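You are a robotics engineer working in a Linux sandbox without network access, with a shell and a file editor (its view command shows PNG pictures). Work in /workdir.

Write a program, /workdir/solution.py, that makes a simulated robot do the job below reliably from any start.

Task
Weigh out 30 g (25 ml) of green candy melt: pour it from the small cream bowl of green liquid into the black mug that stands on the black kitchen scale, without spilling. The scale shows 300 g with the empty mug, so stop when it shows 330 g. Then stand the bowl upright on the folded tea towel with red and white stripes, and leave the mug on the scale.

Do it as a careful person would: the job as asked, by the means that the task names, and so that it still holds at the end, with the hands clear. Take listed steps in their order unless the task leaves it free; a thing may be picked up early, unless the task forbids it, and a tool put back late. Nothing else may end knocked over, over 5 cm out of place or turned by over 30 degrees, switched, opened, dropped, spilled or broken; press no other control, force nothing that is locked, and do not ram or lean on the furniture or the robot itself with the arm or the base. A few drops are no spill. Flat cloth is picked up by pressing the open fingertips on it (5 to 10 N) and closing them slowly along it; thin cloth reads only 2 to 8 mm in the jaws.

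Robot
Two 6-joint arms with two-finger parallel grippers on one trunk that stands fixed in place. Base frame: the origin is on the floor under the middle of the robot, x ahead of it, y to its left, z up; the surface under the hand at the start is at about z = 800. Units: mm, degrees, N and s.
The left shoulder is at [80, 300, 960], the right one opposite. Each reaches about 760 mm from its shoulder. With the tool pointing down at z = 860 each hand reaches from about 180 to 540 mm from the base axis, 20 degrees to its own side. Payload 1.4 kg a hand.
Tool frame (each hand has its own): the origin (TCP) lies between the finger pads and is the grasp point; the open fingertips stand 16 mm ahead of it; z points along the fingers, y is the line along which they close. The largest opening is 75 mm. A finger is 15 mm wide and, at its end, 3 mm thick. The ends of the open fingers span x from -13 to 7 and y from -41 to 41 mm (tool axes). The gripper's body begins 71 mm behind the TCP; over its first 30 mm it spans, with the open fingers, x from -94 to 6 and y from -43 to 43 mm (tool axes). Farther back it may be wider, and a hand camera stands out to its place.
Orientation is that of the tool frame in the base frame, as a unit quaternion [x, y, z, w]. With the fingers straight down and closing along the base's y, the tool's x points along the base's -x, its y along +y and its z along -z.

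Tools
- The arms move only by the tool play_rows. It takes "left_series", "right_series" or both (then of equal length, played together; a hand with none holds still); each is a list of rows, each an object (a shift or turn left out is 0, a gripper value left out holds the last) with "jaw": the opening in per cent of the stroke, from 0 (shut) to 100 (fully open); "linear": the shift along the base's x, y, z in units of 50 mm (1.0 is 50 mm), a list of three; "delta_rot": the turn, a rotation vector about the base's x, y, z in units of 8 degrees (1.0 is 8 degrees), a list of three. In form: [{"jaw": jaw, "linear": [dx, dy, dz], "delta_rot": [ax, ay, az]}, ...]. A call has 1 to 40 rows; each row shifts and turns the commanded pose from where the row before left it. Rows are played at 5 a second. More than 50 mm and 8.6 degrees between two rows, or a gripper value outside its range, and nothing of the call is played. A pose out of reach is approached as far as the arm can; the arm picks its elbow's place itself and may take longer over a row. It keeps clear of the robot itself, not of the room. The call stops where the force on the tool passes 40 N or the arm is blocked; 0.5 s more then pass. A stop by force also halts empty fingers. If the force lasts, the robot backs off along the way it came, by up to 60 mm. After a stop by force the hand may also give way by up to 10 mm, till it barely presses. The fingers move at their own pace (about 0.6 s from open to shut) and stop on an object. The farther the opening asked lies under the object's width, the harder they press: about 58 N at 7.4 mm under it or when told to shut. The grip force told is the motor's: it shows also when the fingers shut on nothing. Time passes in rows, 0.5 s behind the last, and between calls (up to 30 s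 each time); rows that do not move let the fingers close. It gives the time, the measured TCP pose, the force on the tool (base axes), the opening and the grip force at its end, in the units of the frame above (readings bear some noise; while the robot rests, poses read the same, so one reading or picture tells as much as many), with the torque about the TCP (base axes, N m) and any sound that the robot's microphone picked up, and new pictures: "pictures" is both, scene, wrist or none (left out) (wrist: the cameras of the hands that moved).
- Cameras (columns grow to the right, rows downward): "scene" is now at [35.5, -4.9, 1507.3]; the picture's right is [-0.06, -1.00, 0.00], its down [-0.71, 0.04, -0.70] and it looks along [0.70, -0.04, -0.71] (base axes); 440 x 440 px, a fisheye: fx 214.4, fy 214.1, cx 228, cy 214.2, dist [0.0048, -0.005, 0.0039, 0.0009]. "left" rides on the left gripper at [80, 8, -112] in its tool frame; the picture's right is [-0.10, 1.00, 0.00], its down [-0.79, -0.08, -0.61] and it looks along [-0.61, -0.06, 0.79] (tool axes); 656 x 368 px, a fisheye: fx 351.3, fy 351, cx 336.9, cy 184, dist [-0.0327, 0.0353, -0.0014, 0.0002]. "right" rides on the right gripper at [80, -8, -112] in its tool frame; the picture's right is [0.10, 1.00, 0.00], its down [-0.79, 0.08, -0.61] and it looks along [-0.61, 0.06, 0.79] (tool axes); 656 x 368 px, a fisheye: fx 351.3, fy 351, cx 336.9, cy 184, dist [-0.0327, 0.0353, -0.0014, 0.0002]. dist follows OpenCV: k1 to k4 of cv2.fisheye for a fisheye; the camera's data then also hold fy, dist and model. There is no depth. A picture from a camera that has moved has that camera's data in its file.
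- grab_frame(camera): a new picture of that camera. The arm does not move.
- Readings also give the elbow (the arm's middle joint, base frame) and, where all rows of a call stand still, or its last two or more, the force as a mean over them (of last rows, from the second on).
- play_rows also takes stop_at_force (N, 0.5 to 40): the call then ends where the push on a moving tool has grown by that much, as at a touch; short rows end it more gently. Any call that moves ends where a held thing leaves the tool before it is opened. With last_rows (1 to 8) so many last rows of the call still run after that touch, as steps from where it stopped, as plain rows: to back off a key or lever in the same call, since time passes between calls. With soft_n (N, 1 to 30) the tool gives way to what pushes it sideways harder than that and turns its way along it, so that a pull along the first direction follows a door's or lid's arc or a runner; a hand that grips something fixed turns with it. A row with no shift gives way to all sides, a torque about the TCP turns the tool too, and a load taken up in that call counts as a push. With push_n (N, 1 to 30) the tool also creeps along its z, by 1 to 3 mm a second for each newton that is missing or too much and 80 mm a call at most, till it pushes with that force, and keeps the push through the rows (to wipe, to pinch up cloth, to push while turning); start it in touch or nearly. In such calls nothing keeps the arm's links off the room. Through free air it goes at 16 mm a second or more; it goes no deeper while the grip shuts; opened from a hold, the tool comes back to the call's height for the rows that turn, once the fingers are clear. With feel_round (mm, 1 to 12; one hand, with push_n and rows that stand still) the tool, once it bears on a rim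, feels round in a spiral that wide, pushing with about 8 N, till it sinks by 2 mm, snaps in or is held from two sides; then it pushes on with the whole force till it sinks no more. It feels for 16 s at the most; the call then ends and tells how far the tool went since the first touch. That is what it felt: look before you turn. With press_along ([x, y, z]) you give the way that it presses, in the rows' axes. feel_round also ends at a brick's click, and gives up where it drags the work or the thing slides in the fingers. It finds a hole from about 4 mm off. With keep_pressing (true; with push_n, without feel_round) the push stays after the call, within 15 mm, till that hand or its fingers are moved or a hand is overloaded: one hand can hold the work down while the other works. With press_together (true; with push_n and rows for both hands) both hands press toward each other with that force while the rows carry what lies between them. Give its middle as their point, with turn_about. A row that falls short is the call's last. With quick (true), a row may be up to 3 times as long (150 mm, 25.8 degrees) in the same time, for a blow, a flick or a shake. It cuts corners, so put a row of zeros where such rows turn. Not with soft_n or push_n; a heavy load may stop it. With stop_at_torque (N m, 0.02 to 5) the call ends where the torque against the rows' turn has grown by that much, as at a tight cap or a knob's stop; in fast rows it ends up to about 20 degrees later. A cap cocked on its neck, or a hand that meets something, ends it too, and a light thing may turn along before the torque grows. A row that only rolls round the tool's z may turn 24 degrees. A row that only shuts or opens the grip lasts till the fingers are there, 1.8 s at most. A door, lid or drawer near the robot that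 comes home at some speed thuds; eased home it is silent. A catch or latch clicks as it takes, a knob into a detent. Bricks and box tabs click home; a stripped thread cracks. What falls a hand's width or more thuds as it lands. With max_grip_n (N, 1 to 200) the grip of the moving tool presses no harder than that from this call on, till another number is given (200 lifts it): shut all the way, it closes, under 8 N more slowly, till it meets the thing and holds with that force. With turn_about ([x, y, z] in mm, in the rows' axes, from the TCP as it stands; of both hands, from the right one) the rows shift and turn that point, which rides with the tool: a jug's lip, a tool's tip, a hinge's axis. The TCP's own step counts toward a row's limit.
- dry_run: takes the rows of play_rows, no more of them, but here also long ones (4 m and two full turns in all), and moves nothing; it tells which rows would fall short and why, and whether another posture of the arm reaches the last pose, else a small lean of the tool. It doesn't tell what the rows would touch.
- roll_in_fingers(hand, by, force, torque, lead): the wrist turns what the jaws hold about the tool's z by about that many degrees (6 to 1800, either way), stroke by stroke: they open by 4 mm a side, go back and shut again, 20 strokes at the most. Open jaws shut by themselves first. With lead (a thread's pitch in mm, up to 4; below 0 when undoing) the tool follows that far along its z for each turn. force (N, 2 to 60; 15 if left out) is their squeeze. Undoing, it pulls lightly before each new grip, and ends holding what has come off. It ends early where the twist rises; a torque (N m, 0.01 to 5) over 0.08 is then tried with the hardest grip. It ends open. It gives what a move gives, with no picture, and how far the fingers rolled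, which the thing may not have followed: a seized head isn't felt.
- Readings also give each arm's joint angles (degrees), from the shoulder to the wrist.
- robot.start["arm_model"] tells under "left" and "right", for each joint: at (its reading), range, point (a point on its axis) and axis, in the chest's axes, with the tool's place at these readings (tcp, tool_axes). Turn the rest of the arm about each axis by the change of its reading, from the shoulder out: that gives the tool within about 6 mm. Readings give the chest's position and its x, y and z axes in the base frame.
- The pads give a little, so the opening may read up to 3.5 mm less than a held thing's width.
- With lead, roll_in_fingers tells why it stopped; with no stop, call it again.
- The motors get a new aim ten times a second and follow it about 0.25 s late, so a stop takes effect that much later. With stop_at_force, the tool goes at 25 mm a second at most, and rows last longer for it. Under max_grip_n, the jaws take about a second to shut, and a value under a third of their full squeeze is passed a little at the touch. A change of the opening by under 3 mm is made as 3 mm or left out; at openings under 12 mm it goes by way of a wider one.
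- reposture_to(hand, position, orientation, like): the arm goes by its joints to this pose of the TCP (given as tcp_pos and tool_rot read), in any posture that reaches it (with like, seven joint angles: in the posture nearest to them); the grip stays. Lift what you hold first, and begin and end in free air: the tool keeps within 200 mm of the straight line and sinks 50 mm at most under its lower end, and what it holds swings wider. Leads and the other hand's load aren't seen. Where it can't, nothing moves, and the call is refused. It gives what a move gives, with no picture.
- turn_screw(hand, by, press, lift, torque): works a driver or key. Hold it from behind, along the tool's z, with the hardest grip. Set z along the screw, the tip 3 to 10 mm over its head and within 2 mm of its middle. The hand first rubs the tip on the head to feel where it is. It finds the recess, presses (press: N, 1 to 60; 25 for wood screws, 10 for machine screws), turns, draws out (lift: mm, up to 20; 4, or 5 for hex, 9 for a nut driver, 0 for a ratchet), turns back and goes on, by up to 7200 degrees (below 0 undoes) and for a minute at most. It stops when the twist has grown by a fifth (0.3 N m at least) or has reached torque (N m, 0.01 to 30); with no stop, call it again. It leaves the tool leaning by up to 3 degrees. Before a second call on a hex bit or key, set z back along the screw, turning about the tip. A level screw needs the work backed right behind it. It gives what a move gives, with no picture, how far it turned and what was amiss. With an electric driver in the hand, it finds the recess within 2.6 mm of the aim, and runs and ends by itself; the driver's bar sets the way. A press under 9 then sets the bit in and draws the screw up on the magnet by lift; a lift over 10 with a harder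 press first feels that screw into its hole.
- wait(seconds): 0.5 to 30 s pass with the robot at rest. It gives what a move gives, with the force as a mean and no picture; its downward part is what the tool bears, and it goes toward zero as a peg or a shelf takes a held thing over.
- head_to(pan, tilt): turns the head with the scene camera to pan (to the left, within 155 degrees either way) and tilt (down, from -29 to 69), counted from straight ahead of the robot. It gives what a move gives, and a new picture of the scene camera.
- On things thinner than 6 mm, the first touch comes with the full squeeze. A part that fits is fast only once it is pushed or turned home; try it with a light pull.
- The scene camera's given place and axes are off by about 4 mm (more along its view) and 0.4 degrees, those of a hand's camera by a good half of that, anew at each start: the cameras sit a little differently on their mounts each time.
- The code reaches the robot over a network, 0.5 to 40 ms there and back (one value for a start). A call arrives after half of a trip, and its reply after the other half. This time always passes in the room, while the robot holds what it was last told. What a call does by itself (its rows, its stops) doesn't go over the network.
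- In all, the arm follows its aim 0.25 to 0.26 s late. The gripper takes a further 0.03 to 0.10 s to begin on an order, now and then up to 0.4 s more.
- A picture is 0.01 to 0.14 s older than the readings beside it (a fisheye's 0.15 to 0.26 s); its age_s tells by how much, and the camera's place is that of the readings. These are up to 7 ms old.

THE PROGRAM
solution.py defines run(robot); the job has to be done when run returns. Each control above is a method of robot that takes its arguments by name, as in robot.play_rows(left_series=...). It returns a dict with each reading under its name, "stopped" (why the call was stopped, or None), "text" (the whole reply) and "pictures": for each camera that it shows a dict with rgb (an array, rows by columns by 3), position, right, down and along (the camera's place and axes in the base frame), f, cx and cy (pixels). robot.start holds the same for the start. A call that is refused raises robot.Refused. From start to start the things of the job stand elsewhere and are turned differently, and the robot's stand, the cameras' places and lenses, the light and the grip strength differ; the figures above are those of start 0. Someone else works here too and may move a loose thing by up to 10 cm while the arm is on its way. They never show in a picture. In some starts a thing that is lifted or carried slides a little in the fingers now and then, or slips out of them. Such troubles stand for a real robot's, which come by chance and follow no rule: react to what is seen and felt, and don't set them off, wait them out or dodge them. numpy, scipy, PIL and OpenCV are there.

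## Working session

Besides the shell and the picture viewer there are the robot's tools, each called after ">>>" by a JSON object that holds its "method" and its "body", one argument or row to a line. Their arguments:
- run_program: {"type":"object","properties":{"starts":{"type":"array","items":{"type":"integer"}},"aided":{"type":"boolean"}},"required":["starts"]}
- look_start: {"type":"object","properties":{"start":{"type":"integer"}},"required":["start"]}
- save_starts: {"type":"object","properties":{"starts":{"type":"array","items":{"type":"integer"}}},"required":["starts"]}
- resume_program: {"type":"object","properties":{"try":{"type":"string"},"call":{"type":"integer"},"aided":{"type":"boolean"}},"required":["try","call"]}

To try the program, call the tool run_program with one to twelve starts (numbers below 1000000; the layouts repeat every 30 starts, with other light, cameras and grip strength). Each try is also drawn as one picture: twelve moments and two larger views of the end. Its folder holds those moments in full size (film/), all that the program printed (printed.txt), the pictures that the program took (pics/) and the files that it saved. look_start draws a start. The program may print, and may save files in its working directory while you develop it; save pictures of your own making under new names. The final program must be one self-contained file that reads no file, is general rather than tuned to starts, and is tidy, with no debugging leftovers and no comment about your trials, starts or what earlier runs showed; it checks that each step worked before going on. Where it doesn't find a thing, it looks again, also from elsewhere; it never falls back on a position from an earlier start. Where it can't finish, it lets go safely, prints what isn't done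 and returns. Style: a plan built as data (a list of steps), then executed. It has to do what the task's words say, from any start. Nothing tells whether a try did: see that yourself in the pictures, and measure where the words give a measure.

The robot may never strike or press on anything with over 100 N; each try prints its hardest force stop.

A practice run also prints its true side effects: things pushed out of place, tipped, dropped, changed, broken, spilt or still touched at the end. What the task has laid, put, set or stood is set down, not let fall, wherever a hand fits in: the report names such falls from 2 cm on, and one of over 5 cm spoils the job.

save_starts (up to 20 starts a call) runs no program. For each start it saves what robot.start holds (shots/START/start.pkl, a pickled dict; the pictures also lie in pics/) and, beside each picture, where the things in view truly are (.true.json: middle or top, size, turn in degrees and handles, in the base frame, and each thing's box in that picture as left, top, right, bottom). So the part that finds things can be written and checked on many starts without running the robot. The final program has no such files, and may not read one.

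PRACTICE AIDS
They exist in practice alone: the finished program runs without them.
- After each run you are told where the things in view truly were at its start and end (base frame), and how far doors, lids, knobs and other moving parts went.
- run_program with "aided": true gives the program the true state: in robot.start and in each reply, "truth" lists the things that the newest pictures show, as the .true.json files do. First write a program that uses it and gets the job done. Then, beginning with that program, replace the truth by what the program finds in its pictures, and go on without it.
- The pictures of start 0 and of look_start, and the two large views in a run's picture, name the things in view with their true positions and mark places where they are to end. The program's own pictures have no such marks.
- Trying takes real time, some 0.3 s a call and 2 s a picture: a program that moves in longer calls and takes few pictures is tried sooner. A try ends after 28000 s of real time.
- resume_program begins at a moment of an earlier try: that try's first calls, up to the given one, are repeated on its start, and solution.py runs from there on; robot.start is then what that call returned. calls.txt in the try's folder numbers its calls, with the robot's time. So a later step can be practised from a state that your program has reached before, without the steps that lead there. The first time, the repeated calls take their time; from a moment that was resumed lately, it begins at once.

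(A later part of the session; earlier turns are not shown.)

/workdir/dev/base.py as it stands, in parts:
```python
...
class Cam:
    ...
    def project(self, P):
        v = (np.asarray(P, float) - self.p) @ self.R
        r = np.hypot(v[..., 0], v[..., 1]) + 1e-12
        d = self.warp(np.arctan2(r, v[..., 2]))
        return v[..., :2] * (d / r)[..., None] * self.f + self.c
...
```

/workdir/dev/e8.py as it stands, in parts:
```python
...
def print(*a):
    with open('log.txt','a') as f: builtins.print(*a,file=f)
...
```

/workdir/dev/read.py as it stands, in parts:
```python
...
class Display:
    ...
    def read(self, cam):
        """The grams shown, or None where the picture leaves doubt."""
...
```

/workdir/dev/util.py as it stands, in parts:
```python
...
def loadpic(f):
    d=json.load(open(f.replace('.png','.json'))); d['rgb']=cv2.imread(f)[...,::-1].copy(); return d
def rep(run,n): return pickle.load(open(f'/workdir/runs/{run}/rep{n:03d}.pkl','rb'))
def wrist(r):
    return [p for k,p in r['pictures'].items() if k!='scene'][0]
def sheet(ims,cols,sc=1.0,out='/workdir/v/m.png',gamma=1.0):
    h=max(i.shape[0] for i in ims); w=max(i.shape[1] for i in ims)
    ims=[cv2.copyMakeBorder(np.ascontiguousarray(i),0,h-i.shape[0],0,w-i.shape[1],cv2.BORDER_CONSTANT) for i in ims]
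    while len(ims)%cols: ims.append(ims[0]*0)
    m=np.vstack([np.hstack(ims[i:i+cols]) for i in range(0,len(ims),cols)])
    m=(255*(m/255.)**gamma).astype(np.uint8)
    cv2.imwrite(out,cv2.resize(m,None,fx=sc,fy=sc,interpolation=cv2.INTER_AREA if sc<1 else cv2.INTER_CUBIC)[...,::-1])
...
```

>>> {"method": "run_program", "body": {
  "starts": [2,12],
  "aided": true
}}

```text
start 2: the program ran to its end; ended at 180 s after 216 calls; force stops 0; side effects: spilled 7 ml or g; something was spilt; picture: runs/013_start2/film.png
truly, at the start (base frame, mm): small bowl middle [650.0, -77.0, 820.0], turned 27.0 degrees; mug middle [353.0, -268.0, 865.0], turned -90.0 degrees; folded tea towel middle [300.0, 51.0, 808.0], turned 122.0 degrees; right eye of the bomb middle [374.0, 293.0, 866.0], turned -136.0 degrees; left eye of the bomb middle [372.0, 311.0, 866.0], turned -99.0 degrees; chocolate bomb with eyes middle [376.0, 303.0, 833.0], turned -110.0 degrees; paper case of the bomb with eyes middle [375.0, 300.0, 814.0], turned -90.0 degrees; short flameless candle middle [648.0, -288.0, 875.0], turned -50.0 degrees; food brush middle [265.0, 300.0, 803.0], turned -90.0 degrees; kitchen scale middle [335.0, -250.0, 809.0], turned -90.0 degrees; round piping nozzle middle [472.0, -494.0, 814.0], turned -4.0 degrees; remote off button middle [516.0, 470.0, 815.0], slid to -0.0 (shut 0.0, open 2.0); grass piping nozzle middle [551.0, -494.0, 814.0], turned -177.0 degrees; candle remote middle [530.0, 470.0, 807.0], turned -90.0 degrees; remote on button middle [551.0, 470.0, 815.0], slid to -0.0 (shut 0.0, open 2.0); candy eye middle [631.0, -498.0, 806.0], turned 40.0 degrees
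truly, at the end (base frame, mm): small bowl middle [310.0, 61.0, 836.0], turned 61.0 degrees; mug middle [353.0, -268.0, 865.0], turned -90.0 degrees; folded tea towel middle [300.0, 51.0, 808.0], turned 122.0 degrees; chocolate bomb with eyes middle [376.0, 303.0, 833.0], turned -110.0 degrees; paper case of the bomb with eyes middle [375.0, 300.0, 814.0], turned -90.0 degrees; food brush middle [265.0, 300.0, 803.0], turned -90.0 degrees; kitchen scale middle [335.0, -250.0, 809.0], turned -90.0 degrees; candle remote middle [530.0, 470.0, 807.0], turned -90.0 degrees; skeleton hand ornament middle [598.0, 118.0, 821.0], turned -90.0 degrees; sponge middle [495.0, 620.0, 816.0]; kitchen scale tare button middle [249.0, -305.0, 819.0], slid to -0.0 (shut 0.0, open 2.0); soiled paper case middle [610.0, 525.0, 814.0], turned -50.0 degrees; dial middle [610.0, 630.0, 848.0], turned to 0.0 degrees (shut 0.0, open 355.0); string lights middle [711.0, -22.0, 810.0]; kitchen timer middle [610.0, 630.0, 817.0], turned -80.0 degrees; battery box middle [680.0, 450.0, 809.0], turned -90.0 degrees
truly, parts that move: remote off button slides from 0 (shut) to 2 (open) mm: -0 at the start, -0 to -0 on the way, -0 at the end; remote on button slides from 0 (shut) to 2 (open) mm: -0 at the start, -0 to -0 on the way, -0 at the end; kitchen scale tare button slides from 0 (shut) to 2 (open) mm: -0 at the start, -0 to -0 on the way, -0 at the end; dial turns from 0 (shut) to 355 (open) degrees: 0 at the start, 0 to 0 on the way, 0 at the end; string lights switch slides from -12 (shut) to 0 (open) mm: -0 at the start, -0 to -0 on the way, -0 at the end

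start 12: the program ran to its end; ended at 161 s after 213 calls; force stops 0; side effects: melt bowl tipped; spilled 35 ml or g; melt bowl was dropped, not set down; something was spilt; picture: runs/013_start12/film.png
truly, at the start (base frame, mm): small bowl middle [755.0, 48.0, 820.0], turned 176.0 degrees; mug middle [453.0, -118.0, 865.0], turned -90.0 degrees; folded tea towel middle [393.0, 124.0, 808.0], turned 14.0 degrees; right eye of the bomb middle [474.0, 443.0, 866.0], turned -136.0 degrees; food brush middle [365.0, 450.0, 803.0], turned -90.0 degrees; kitchen scale tare button middle [349.0, -155.0, 819.0], slid to -0.0 (shut 0.0, open 2.0); left eye of the bomb middle [472.0, 461.0, 866.0], turned -99.0 degrees; chocolate bomb with eyes middle [476.0, 453.0, 833.0], turned -110.0 degrees; paper case of the bomb with eyes middle [475.0, 450.0, 814.0], turned -90.0 degrees; round piping nozzle middle [572.0, -344.0, 814.0], turned -4.0 degrees; kitchen scale middle [435.0, -100.0, 809.0], turned -90.0 degrees; round-tip piping bag middle [569.0, -438.0, 820.0]; grass piping nozzle middle [651.0, -344.0, 814.0], turned -177.0 degrees; grass-tip piping bag middle [652.0, -438.0, 821.0]; skeleton hand ornament middle [698.0, 268.0, 821.0], turned -90.0 degrees; eye dish middle [755.0, -360.0, 807.0], turned -90.0 degrees
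truly, at the end (base frame, mm): small bowl middle [739.0, 78.0, 826.0], turned -163.0 degrees; mug middle [453.0, -118.0, 865.0], turned -90.0 degrees; folded tea towel middle [393.0, 124.0, 808.0], turned 14.0 degrees; kitchen scale middle [435.0, -100.0, 809.0], turned -90.0 degrees; kitchen scale tare button middle [349.0, -155.0, 819.0], slid to -0.0 (shut 0.0, open 2.0); round-tip piping bag middle [569.0, -438.0, 820.0]; round piping nozzle middle [572.0, -344.0, 814.0], turned -4.0 degrees; skeleton hand ornament middle [698.0, 268.0, 821.0], turned -90.0 degrees; grass-tip piping bag middle [652.0, -438.0, 821.0]; grass piping nozzle middle [651.0, -344.0, 814.0], turned -177.0 degrees; string lights middle [811.0, 128.0, 810.0]; lace cloth middle [836.0, 130.0, 800.0], its own corners [[538.0, 530.0, 800.0], [538.0, -270.0, 800.0], [1135.0, -270.0, 800.0], [1135.0, 530.0, 800.0]], 100% lying open; short flameless candle middle [748.0, -138.0, 875.0], turned -50.0 degrees
truly, parts that move: kitchen scale tare button slides from 0 (shut) to 2 (open) mm: -0 at the start, -0 to -0 on the way, -0 at the end; remote off button slides from 0 (shut) to 2 (open) mm: -0 at the start, -0 to -0 on the way, -0 at the end; right table drawer slides from 0 (shut) to 360 (open) mm: 0 at the start, 0 to 0 on the way, 0 at the end; left table drawer slides from 0 (shut) to 360 (open) mm: 0 at the start, 0 to 0 on the way, 0 at the end
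```

```bash
cd /workdir; for s in 2 12; do grep -v "^set\|^\[\[" runs/013_start$s/log.txt; done
```

```text
right -1 38 [[[650.0, -77.0, 820.0], 27.0, 0]]
look 11 bowl [-6.4  1.9  1.4] tilt [0.7 0.8] score 0.68 off [-51.6 -37.2  64.9] [-1.2 -1.   0.1]
lean 38
hover 12 err [0.  0.3 1. ] lag [ 0.2  0.9 -0.6  0.2  0.4  0.5] q4 67 F [-6.2, -2.6, -0.5] 33.8 
hover 14 bowl [-5.1  1.6  1.8] tilt [0.6 1.5] score 0.63 off [-12.9  -6.8  26.9] [-0.5  0.1  0.5]
lean 38
down 15 err [ 0.9 -0.4 -0.6] lag [ 0.1  0.7 -0.5 -0.4  0.2 -0.1] q4 63 F [-7.2, -2.3, 0.0] 33.8 
trim 17 bowl [-10.4  -2.    3.6] tilt [0.8 1.8] score 0.49 off [5.6 4.2 0.6] [-0.1 -0.4  0. ]
nudge 18 err [ 0.5 -0.6 -4.4] lag [-0.2 -1.4  0.7 -0.6 -0.5 -0.1] q4 65 F [6.8, 1.9, -0.6] 33.8 
trim 20 bowl [-13.8   0.8   5.3] tilt [0.4 0.4] score 0.50 off [ 4.3 -2.6 -5.1] [ 1.5  0.3 -0.9]
trim 23 bowl [-4.6 -1.2  2.8] tilt [0.2 0.9] score 0.47 off [ 1.5 -0.6  1.7] [ 0.4 -1.4 -0.3]
trim 26 bowl [-4.7 -0.3  2.7] tilt [0.2 0.6] score 0.48 off [-0.4 -0.7  1.5] [ 0.3 -1.  -0.4]
shut 27 err [-1.4 -0.3  2.2] lag [-0.1 -0.8  0.1 -0.  -0.  -0. ] q4 66 F [4.4, 1.9, 0.2] 4.0 
before [ 5.3 37.4 12. ] [-34.7  15.8 -42.8]
held 29 score 0.51 in tool [ 6.4 35.4 10.5] [-33.7  14.8 -43.9] world [642.4 -78.6 822.9] [-1.1 -0.3] [[[648.0, -78.0, 820.0], 31.0, 2]]
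rise [ 2.4 -0.5 30.3] [ 0.5 -2.   0.4]
lift 32 score 0.50 in tool [ 6.4 36.2 12.6] [-32.8  17.1 -43.8] world [647.3 -78.7 852.7] [-3.7  1.7] [[[650.0, -78.0, 850.0], 31.0, 3]]
[(50.99263128268605, 4, array([71.1, 29.6, 85. , 31.2, 90.6,  6.5]), 41.842463508656266, 110, 260, 35)]
over 35 err [-0.2 -1.9 -5.4] lag [-0.4 -1.   0.2 -0.3 -1.6 -0.4] q4 122 F [4.3, -0.5, -0.6] 2.8 
over 36 err [-4.1  0.1 -5.3] lag [-0.1 -0.8  0.2 -1.3 -0.6  0.2] q4 126 F [1.1, -1.5, 0.4] 2.8 
over 40 score 0.52 in tool [ 8.  35.7 14.6] [-33.7  17.5 -42.9] world [ 344.4 -317.2  947.3] [1.5 6.8] [[[348.0, -317.0, 947.0], 27.0, 6]]
18 t 69.3-70.0 tilt 18.3 [[[351.0, -320.0, 952.0], 27.0, 19]] [0, 0]
26 t 73.1-88.1 tilt 26.2 [[[352.0, -320.0, 955.0], 25.0, 27]] [1, 3, 5, 6, 8, 9, 10, 11, 11, 12, 13, 13, 14, 14, 15, 15, 15, 16, 16, 16, 17, 17, 17, 18, 18, 18, 18, 19, 19, 19]
12 t 90.7-95.0 tilt 12.7 [[[353.0, -317.0, 959.0], 27.0, 14]] [21, 20, 15, 15, 15, 15, 15, 15, 15, 15, 15, 15, 15, 15]
30 t 98.9-102.0 tilt 30.0 [[[353.0, -321.0, 955.0], 24.0, 31]] [21, 22, 22, 22, 23, 23, 23, 24, 24, 25]
12 t 104.8-109.0 tilt 12.7 [[[354.0, -318.0, 957.0], 27.0, 13]] [23, 23, 20, 19, 19, 19, 19, 19, 19, 19, 19, 19, 19, 19]
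29 t 112.8-123.0 tilt 29.0 [[[353.0, -320.0, 955.0], 25.0, 30]] [23, 23, 23, 27, 28, 28, 28, 28, 29, 29, 29, 25, 20, 20, 25, 25, 25, 25, 26, 20]
24 t 125.0-129.4 tilt 24.4 [[[353.0, -319.0, 955.0], 26.0, 25]] [26, 26, 26, 26, 26, 26, 22, 20, 20, 20, 20, 20, 20, 20]
37 t 132.4-134.0 tilt 37.0 [[[353.0, -320.0, 958.0], 23.0, 38]] [27, 31, 32, 33, 33]
15 t 137.0-141.3 tilt 15.4 [[[355.0, -318.0, 958.0], 26.0, 16]] [38, 34, 33, 33, 28, 27, 27, 27, 27, 27, 27, 27, 27, 27]
poured 72 score 0.42 in tool [ 9.8 34.6  7.7] [-31.5  17.3 -44.6] world [ 345.6 -320.9  963.8] [-1.4 16.8] [[[355.0, -318.0, 958.0], 26.0, 16]]
left 1 62 [[[755.0, 48.0, 820.0], 176.0, 0]]
look 11 bowl [-6.1 -2.1  2.5] tilt [1. 0.] score 0.77 off [-90.8  57.6  66.6] [-7.3 13.9  5.8]
lean 62
hover 12 err [-0.5  0.1 -3.5] lag [ 0.2  0.6  0.3 -1.1  0.3  0.3] q4 44 F [-9.4, 4.3, 0.9] 33.3 
hover 14 bowl [ 1.5 -1.2  0. ] tilt [ 4.9 -1.8] score 0.80 off [-21.    7.9  22.7] [ 1.8 -3.4 -1.9]
lean 62
down 15 err [-10.    3.4  -1.5] lag [-0.2  0.2  0.9 -0.2 -0.1 -0.3] q4 22 F [-5.3, 1.9, 0.6] 33.3 
trim 17 bowl [2.3 2.6 0.2] tilt [ 2.4 -0.1] score 0.80 off [-10.8   1.6   2.3] [-0.9  1.5  1.4]
nudge 18 err [-0.9  0.2 -1.3] lag [-0.1 -0.8  2.9 -1.8  0.1  0.2] q4 18 F [3.8, -0.9, -0.2] 33.3 
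trim 20 bowl [2.3 2.6 0.7] tilt [2.3 0.1] score 0.79 off [-1.1  0.1 -2.4] [ 0.7 -0.2 -0.2]
trim 23 bowl [2.4 2.9 0.8] tilt [ 2.4 -0.1] score 0.80 off [-0.3 -0.2 -1.6] [ 0.8 -0.7 -0.5]
shut 24 err [ 2.5 -1.6  0.1] lag [-0.1  0.5 -0.6  1.5  0.6  0.1] q4 21 F [4.1, -3.1, 0.5] 6.0 
before [  7.2 -37.2   2.7] [-48.7 -17.1 -25. ]
held 26 score 0.70 in tool [  7.  -34.7   5. ] [-48.  -19.3 -24.5] world [761.5  52.7 820.8] [ 1.7 -1.7] [[[761.0, 50.0, 820.0], -179.0, 2]]
rise [ 1.2  0.9 35.6] [-0.6 -2.4  0.3]
lift 29 score 0.53 in tool [ 10.4 -34.7   1.8] [-52.1 -14.6 -18.9] world [756.7  50.5 855.3] [6.5 4.1] [[[764.0, 51.0, 854.0], -177.0, 5]]
[(np.float64(48.73834933194643), 9, array([ 30.7, -12.9, 137.6,  21.3,  84.8,  -2. ]), 36.06412063823835, 140, 230, 35)]
over 32 err [ 4.4  0.6 -4.5] lag [ 0.2 -1.   0.7 -0.  -0.5 -0.4] q4 94 F [3.9, -3.1, -0.2] 0.0 
over 33 err [1.2 0.3 0.1] lag [ 0.3 -0.2  0.4 -0.3  0.5 -0.3] q4 96 F [2.6, -1.1, 1.3] 0.0 
over 37 score 0.28 in tool [  3.5 -34.6  -7.5] [-45.5  -5.1 -34.4] world [479.7 -76.8 964.6] [-3.  11.8] [[[739.0, 78.0, 826.0], -163.0, 44]]
18 t 61.3-61.9 tilt 17.5 [[[739.0, 78.0, 826.0], -163.0, 44]] [0, 0]
26 t 65.0-79.1 tilt 25.8 [[[739.0, 78.0, 826.0], -163.0, 44]] [0, 0, 0, 0, 0, 0, 0, 0, 0, 0, 0, 0, 0, 0, 0, 0, 0, 0, 0, 0, 0, 0, 0, 0, 0, 0, 0, 0, 0, 0]
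12 t 81.7-85.5 tilt 12.4 [[[739.0, 78.0, 826.0], -163.0, 44]] [0, 0, 0, 0, 0, 0, 0, 0, 0, 0, 0, 0, 0, 0]
30 t 89.4-92.1 tilt 29.5 [[[739.0, 78.0, 826.0], -163.0, 44]] [0, 0, 0, 0, 0, 0, 0, 0, 0, 0]
12 t 94.8-98.6 tilt 12.4 [[[739.0, 78.0, 826.0], -163.0, 44]] [0, 0, 0, 0, 0, 0, 0, 0, 0, 0, 0, 0, 0, 0]
29 t 102.4-111.9 tilt 28.6 [[[739.0, 78.0, 826.0], -163.0, 44]] [0, 0, 0, 0, 0, 0, 0, 0, 0, 0, 0, 0, 0, 0, 0, 0, 0, 0, 0, 0]
24 t 113.8-117.6 tilt 24.5 [[[739.0, 78.0, 826.0], -163.0, 44]] [0, 0, 0, 0, 0, 0, 0, 0, 0, 0, 0, 0, 0, 0]
37 t 120.5-121.9 tilt 36.8 [[[739.0, 78.0, 826.0], -163.0, 44]] [0, 0, 0, 0, 0]
15 t 124.8-128.7 tilt 15.7 [[[739.0, 78.0, 826.0], -163.0, 44]] [0, 0, 0, 0, 0, 0, 0, 0, 0, 0, 0, 0, 0, 0]
poured 69 score 0.32 in tool [  4.2 -34.7  -8.3] [-43.8  -8.3 -36. ] world [478.6 -76.  967.2] [-13.3   1.6] [[[739.0, 78.0, 826.0], -163.0, 44]]
```

```bash
cd /workdir; ls runs/013_start2/pics | wc -l; ls runs/013_start2/pics | sed -n '15,24p;200,204p'; python3 -c "
exec(open('dev/util.py').read())
fs=sorted(glob.glob('runs/013_start2/pics/*_left.png'))
ims=[cv2.imread(fs[i])[...,::-1][40:330,300:590] for i in (2,10,30,60,100,len(fs)-1)]
ims+=[wrist(rep('013_start12',n))['rgb'][:290,120:410] for n in (23,26,29)]+[wrist(rep('012_start12',n))['rgb'][:290,120:410] for n in (23,26,29)]
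sheet(ims,6,.78,gamma=.6)
"
```

```text
316
024_right.json
024_right.png
027_right.json
027_right.png
031_right.json
031_right.png
034_right.json
034_right.png
038_right.json
038_right.png
156_left.png
157_left.json
157_left.png
158_left.json
158_left.png
```

View /workdir/v/m.png

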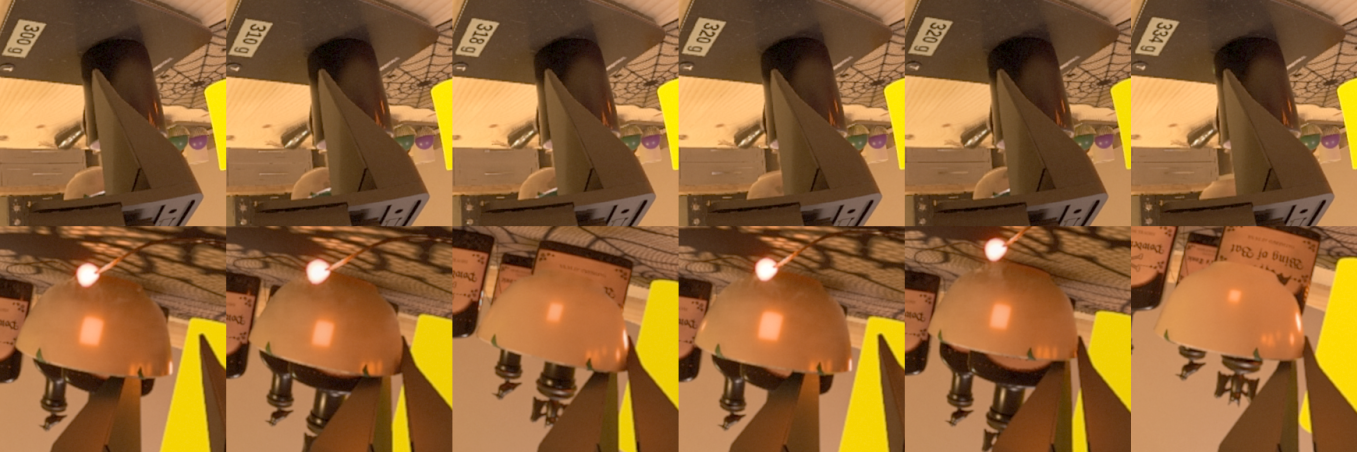

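```bash
cd /workdir; python3 -c "
exec(open('dev/util.py').read())
ims=[]
for run in ('013_start2','012_start2'):
    fs=sorted(glob.glob(f'runs/{run}/pics/*_scene.png')); print(len(fs))
    for i in ((1,3,9,len(fs)-2) if run[2]=='3' else (1,2,len(fs)-2)):
        c=Cam(loadpic(fs[i])); u=c.project([353,-290,880]).astype(int)
        ims.append(cv2.resize(c.rgb[u[1]-40:u[1]+40,u[0]-42:u[0]+42],None,fx=4,fy=4,interpolation=cv2.INTER_CUBIC))
fs=sorted(glob.glob('runs/013_start12/pics/*_scene.png')); c=Cam(loadpic(fs[3])); u=c.project([740,60,820]).astype(int)
ims.append(cv2.resize(c.rgb[u[1]-40:u[1]+40,u[0]-42:u[0]+42],None,fx=4,fy=4,interpolation=cv2.INTER_CUBIC))
sheet(ims,4,1,gamma=.55)
"; sed -n 24,36p runs/013_start12/calls.txt; ls runs/013_start12/film
```

```text
19
10
24 35.7 s play_rows
25 36.7 s wait
26 36.7 s grab_frame
27 39.7 s play_rows
28 40.7 s wait
29 40.7 s grab_frame
30 43.9 s play_rows
31 48.2 s play_rows
32 53.8 s play_rows
33 55.1 s play_rows
34 56.1 s wait
35 56.1 s grab_frame
36 57.1 s wait
00_0s.png
01_24s.png
02_41s.png
03_63s.png
04_79s.png
05_92s.png
06_100s.png
07_119s.png
08_130s.png
09_146s.png
10_152s.png
11_161s.png
```

View /workdir/v/m.png

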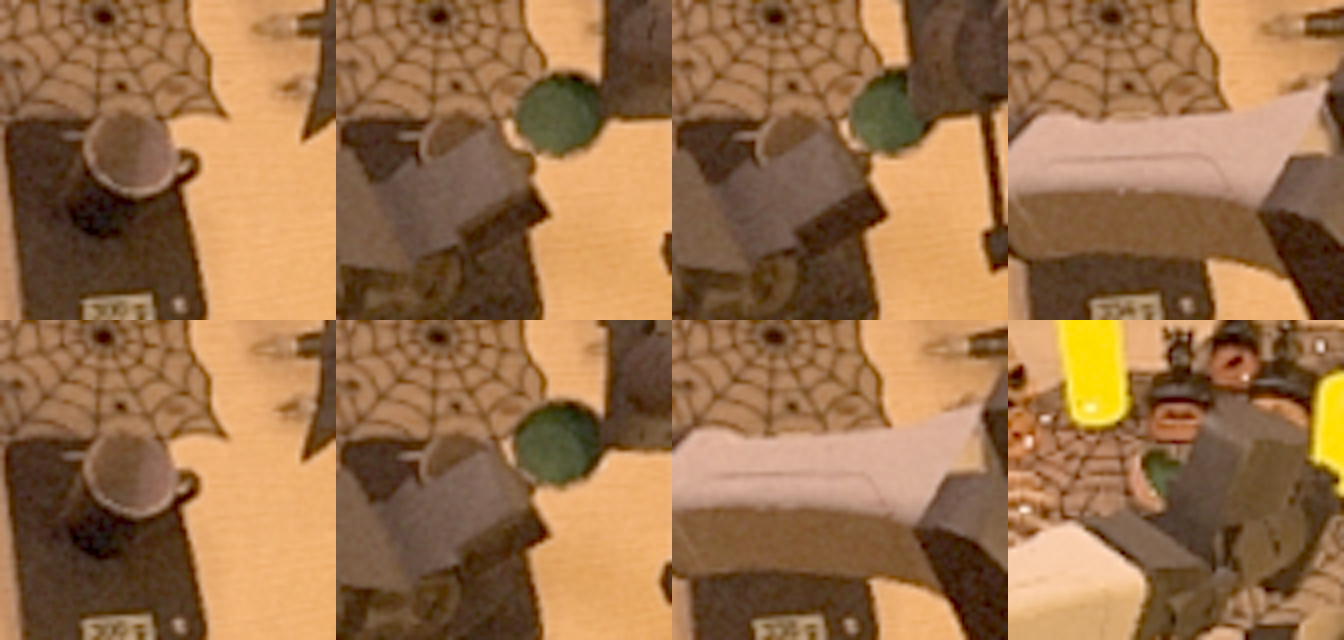

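```bash
cd /workdir; ls; ls dev; wc -l dev/*.py; cat dev/mk.sh
```

```text
dev
pics
runs
shots
solution.py
start0
v
arm.py
base.py
e1.py
e2.py
e3.py
e4.py
e5.py
e6.py
e7.py
e8.py
mk.sh
mont.py
mv.py
plan.py
read.py
see.py
t1.py
t2.py
t3.py
t4.py
t5.py
t6.py
t7.py
t8.py
util.py
  134 dev/arm.py
   97 dev/base.py
   18 dev/e1.py
   20 dev/e2.py
   48 dev/e3.py
   98 dev/e4.py
   15 dev/e5.py
  100 dev/e6.py
  116 dev/e7.py
  121 dev/e8.py
   10 dev/mont.py
   35 dev/mv.py
  142 dev/plan.py
  110 dev/read.py
  193 dev/see.py
   17 dev/t1.py
   71 dev/t2.py
    5 dev/t3.py
    8 dev/t4.py
   29 dev/t5.py
   41 dev/t6.py
   34 dev/t7.py
   14 dev/t8.py
   42 dev/util.py
 1518 total
#!/bin/bash
cd /workdir; cat dev/base.py dev/arm.py dev/see.py dev/plan.py dev/read.py dev/$1.py > solution.py; python3 -c "import ast;ast.parse(open('solution.py').read())"
```

```bash
cd /workdir; cat dev/base.py dev/arm.py
```

```text
import copy
import itertools
import math
import time
import cv2
import numpy as np
from scipy.optimize import least_squares
from scipy.spatial.transform import Rotation as Rot

UP = np.array([0.0, 0.0, 1.0])

def unit(v):
    v = np.asarray(v, float)
    return v / np.linalg.norm(v)

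def turn(axis, deg):
    x, y, z = unit(axis)
    k = np.array([[0, -z, y], [z, 0, -x], [-y, x, 0]])
    a = math.radians(deg)
    return np.eye(3) + math.sin(a) * k + (1 - math.cos(a)) * k @ k

def rotvec(R):
    return np.degrees(Rot.from_matrix(R).as_rotvec())

def from_rotvec(v):
    return Rot.from_rotvec(np.radians(v)).as_matrix()

class Kin:
    LIVE = [0, 1, 3, 4, 5, 6]
    def __init__(self, start, hand):
        m = start["arm_model"][hand]
        C = np.array(start["chest axes"], float).T
        o = np.array(start["chest position"], float)
        self.at = np.array(m["at"])[self.LIVE]
        self.lo, self.hi = np.array(m["range"])[self.LIVE].T
        self.point = np.array(m["point"])[self.LIVE] @ C.T + o
        self.axis = np.array(m["axis"])[self.LIVE] @ C.T
        self.axis /= np.linalg.norm(self.axis, axis=1)[:, None]
        self.p0 = C @ np.array(m["tcp"]) + o
        self.R0 = Rot.from_matrix(C @ np.array(m["tool_axes"]).T).as_matrix()
    def chain(self, q):
        R, t = np.eye(3), np.zeros(3)
        pts, axes = [], []
        for i in range(6):
            pts.append(R @ self.point[i] + t)
            axes.append(R @ self.axis[i])
            J = turn(self.axis[i], q[i] - self.at[i])
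            t = t + R @ (self.point[i] - J @ self.point[i])
            R = R @ J
        return R @ self.p0 + t, R @ self.R0, np.array(pts), np.array(axes)
    def fk(self, q):
        return self.chain(q)[:2]
    def ik(self, p, R, q=None, n=40):
        q = self.at.copy() if q is None else np.array(q, float)
        for _ in range(n):
            pc, Rc, pts, axes = self.chain(q)
            e = np.r_[p - pc, 200 * np.radians(rotvec(R @ Rc.T))]
            if np.linalg.norm(e) < 0.05:
                break
            J = np.vstack([np.cross(axes, pc - pts).T, 200 * axes.T])
            dq = np.degrees(J.T @ np.linalg.solve(J @ J.T + 25 * np.eye(6), e))
            q = np.clip(q + dq * min(1, 20 / max(np.abs(dq).max(), 1e-9)), self.lo, self.hi)
        return q, float(np.linalg.norm(e))

class Cam:
    def __init__(self, pic):
        self.rgb = pic.get("rgb")
        self.p = np.array(pic["position"], float)
        self.R = Rot.from_matrix(np.array([pic["right"], pic["down"], pic["along"]], float).T).as_matrix()
        self.f = np.array([pic["f"], pic.get("fy", pic["f"])], float)
        self.c = np.array([pic["cx"], pic["cy"]], float)
        self.k = np.array(pic.get("dist", np.zeros(4)), float)
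    def warp(self, t):
        s = t * t
        k = self.k
        return t * (1 + s * (k[0] + s * (k[1] + s * (k[2] + s * k[3]))))
    def project(self, P):
        v = (np.asarray(P, float) - self.p) @ self.R
        r = np.hypot(v[..., 0], v[..., 1]) + 1e-12
        d = self.warp(np.arctan2(r, v[..., 2]))
        return v[..., :2] * (d / r)[..., None] * self.f + self.c
    def rays(self, uv):
        m = (np.asarray(uv, float) - self.c) / self.f
        d = np.hypot(m[..., 0], m[..., 1]) + 1e-12
        t = d.copy()
        for _ in range(8):
            t = t - (self.warp(t) - d)
        v = np.concatenate([m * (np.sin(t) / d)[..., None], np.cos(t)[..., None]], -1)
        return v @ self.R.T
    def on_level(self, uv, z):
        r = self.rays(uv)
        return self.p + r * ((z - self.p[2]) / r[..., 2])[..., None]

def tool_frame(yaw, pitch, roll):
    """yaw about base z, pitch forward from straight down, roll about the tool's z."""
    R0 = np.diag([-1.0, 1.0, -1.0])
    return turn(UP, yaw) @ turn([0, 1, 0], -pitch) @ R0 @ turn(UP, roll)

BOWL_R, BOWL_H, WALL_SLOPE = 40.5, 39.0, 16.5
MUG_R, MUG_H, SCALE_H = 39.0, 95.0, 18.0
PLAY = np.array([0.25, 0.8, 0.5, 0.45, 0.45, 0.4])

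def pose(p=(0, 0, 0), R=None):
    T = np.eye(4)
    T[:3, 3] = p
    if R is not None:
        T[:3, :3] = R
    return T

def shifted(T, d):
    return pose(T[:3, 3] + d, T[:3, :3])

def apply(T, P):
    return np.asarray(P, float) @ T[:3, :3].T + T[:3, 3]

def blend(A, B, s):
    v = rotvec(B[:3, :3] @ A[:3, :3].T)
    return pose(A[:3, 3] + s * (B[:3, 3] - A[:3, 3]), from_rotvec(s * v) @ A[:3, :3])

def gap(A, B):
    return np.linalg.norm(B[:3, 3] - A[:3, 3]), np.linalg.norm(rotvec(B[:3, :3] @ A[:3, :3].T))

def grip_in_bowl(side, lean, depth=15.0, slope=WALL_SLOPE):
    """Tool pose in the bowl's frame (origin mid rim, z up, x forward); side=+1: on the left."""
    out, fwd = np.array([0.0, side, 0.0]), np.array([1.0, 0.0, 0.0])
    b, a = math.radians(slope), math.radians(lean)
    fall = -math.cos(b) * UP - math.sin(b) * out
    y = side * (math.cos(b) * out - math.sin(b) * UP)
    z = math.cos(a) * fall + math.sin(a) * fwd
    tip = (BOWL_R - 1.8) * out + (depth - 6.8 * math.sin(a)) * fall + 0.5 * depth * math.tan(a) * fwd
    return pose(tip - 14.2 * z, np.array([np.cross(y, z), y, z]).T)

class Arm:
    def __init__(self, bot, hand):
        self.bot, self.hand = bot, hand
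        self.kin = Kin(bot.robot.start, hand)
        self.aim = self.pose
        self.q_aim = self.q
        self.slack = np.zeros(6)
        self.lens = Cam(bot.robot.start["pictures"][hand])
        self.mount = np.linalg.inv(self.pose) @ pose(self.lens.p, self.lens.R)
    def camera_at(self, T):
        cam = copy.copy(self.lens)
        M = T @ self.mount
        cam.p, cam.R = M[:3, 3], M[:3, :3]
        return cam
    @property
    def pose(self):
        r = self.bot.last
        return pose(r[self.hand + "_tcp_pos"], Rot.from_quat(r[self.hand + "_tool_rot"]).as_matrix())
    @property
    def q(self):
        return self.solve(self.pose, np.array(self.bot.last[self.hand + "_joint angles"])[Kin.LIVE])[0]
    def solve(self, T, q=None):
        return self.kin.ik(T[:3, 3], T[:3, :3], self.q_aim if q is None else q)
    def fk(self, q):
        return pose(*self.kin.fk(q))
    def play(self, poses, jaws=None, **kw):
        rows, prev = [], self.aim
        for i, T in enumerate(poses):
            row = {"linear": ((T[:3, 3] - prev[:3, 3]) / 50).tolist(),
                   "delta_rot": (rotvec(T[:3, :3] @ prev[:3, :3].T) / 8).tolist()}
            if jaws is not None:
                row["jaw"] = float(jaws[i] if np.ndim(jaws) else jaws)
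            rows.append(row)
            prev = T
        for i in range(0, len(rows), 40):
            k = dict(kw)
            if i + 40 < len(rows):
                k.pop("pictures", None)
            q0, a0 = self.q, self.q_aim
            r = self.bot.call("play_rows", **{self.hand + "_series": rows[i:i + 40]}, **k)
            if r["stopped"]:
                self.aim, self.q_aim = self.pose, self.q
                self.slack[:] = 0
                break
            self.aim = poses[min(i + 40, len(rows)) - 1]
            self.q_aim = self.solve(self.aim, self.q)[0]
            self.slack = np.clip(self.slack + (self.q_aim - a0) - (self.q - q0), -PLAY, PLAY)
        return r
    def line(self, T, speed=120, spin=25, **kw):
        d, a = gap(self.aim, T)
        n = max(1, math.ceil(1.5 * 5 * max(d / speed, a / spin)))
        s = np.arange(1, n + 1) / n
        return self.play([blend(self.aim, T, x) for x in s * s * (3 - 2 * s)], **kw)
    def swing(self, T, q=None, rate=25, **kw):
        q, e = self.solve(T, q)
        d, a = gap(self.aim, T)
        n = max(1, math.ceil(1.5 * 5 * max(np.abs(q - self.q_aim).max() / rate, d / 140, a / 25)))
        s = np.arange(1, n + 1) / n
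        return self.play([self.fk(self.q_aim + x * (q - self.q_aim)) for x in s * s * (3 - 2 * s)], **kw)
    def sync(self, T):
        self.bot.call("reposture_to", hand=self.hand, position=T[:3, 3].tolist(), orientation=Rot.from_matrix(T[:3, :3]).as_quat().tolist())
        self.aim, self.q_aim = T, self.solve(T, self.q)[0]
    def look(self, settle=True):
        if settle:
            self.bot.call("wait", seconds=0.5)
        rgb = self.bot.call("grab_frame", camera=self.hand)["pictures"][self.hand]["rgb"]
        cam = self.camera_at(self.pose)
        cam.rgb = rgb
        return cam
    def seat_camera(self):
        self.mount[:3, 3] += camera_shift([(self.camera_at(np.eye(4)), self.bot.robot.start[self.hand + "_width"])])
    def trim(self, shift, loose):
        """Shifts the TCP a little with the wrist alone; along loose it may end anywhere."""
        p, R, pts, axes = self.kin.chain(self.q)
        across = np.eye(3) - np.outer(loose, loose)
        J = np.radians(across @ np.cross(axes, p - pts).T)[:, 3:5]
        dq = np.zeros(6)
        dq[3:5] = np.linalg.lstsq(J, across @ shift, rcond=None)[0]
        dq[3:5] += np.where(abs(dq[3:5]) > 0.2, 0.5 * (PLAY[3:5] * np.sign(dq[3:5]) - self.slack[3:5]), 0)
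        return self.line(self.fk(self.q_aim + dq), 20)
    def nudge(self, T, speed=40, **kw):
        """Aim so that the joints, friction and all, come to rest at T."""
        q = self.q
        e = self.solve(T, q)[0] - q
        want = PLAY * np.clip(e / 0.25, -1, 1)
        return self.line(self.fk(self.q_aim + e + want - self.slack), speed, **kw)

class Bot:
    def __init__(self, robot):
        self.robot, self.last = robot, robot.start
        self.arm = {h: Arm(self, h) for h in ("left", "right")}
        self.n = 0
    def call(self, name, **kw):
        r = getattr(self.robot, name)(**kw)
        self.n += 1
        self.last = {**self.last, **r}
        if r.get("pictures"):
            pickle.dump({k: v for k, v in self.last.items() if k != "arm_model"}, open(f"rep{self.n:03d}.pkl", "wb"))
        return r
```

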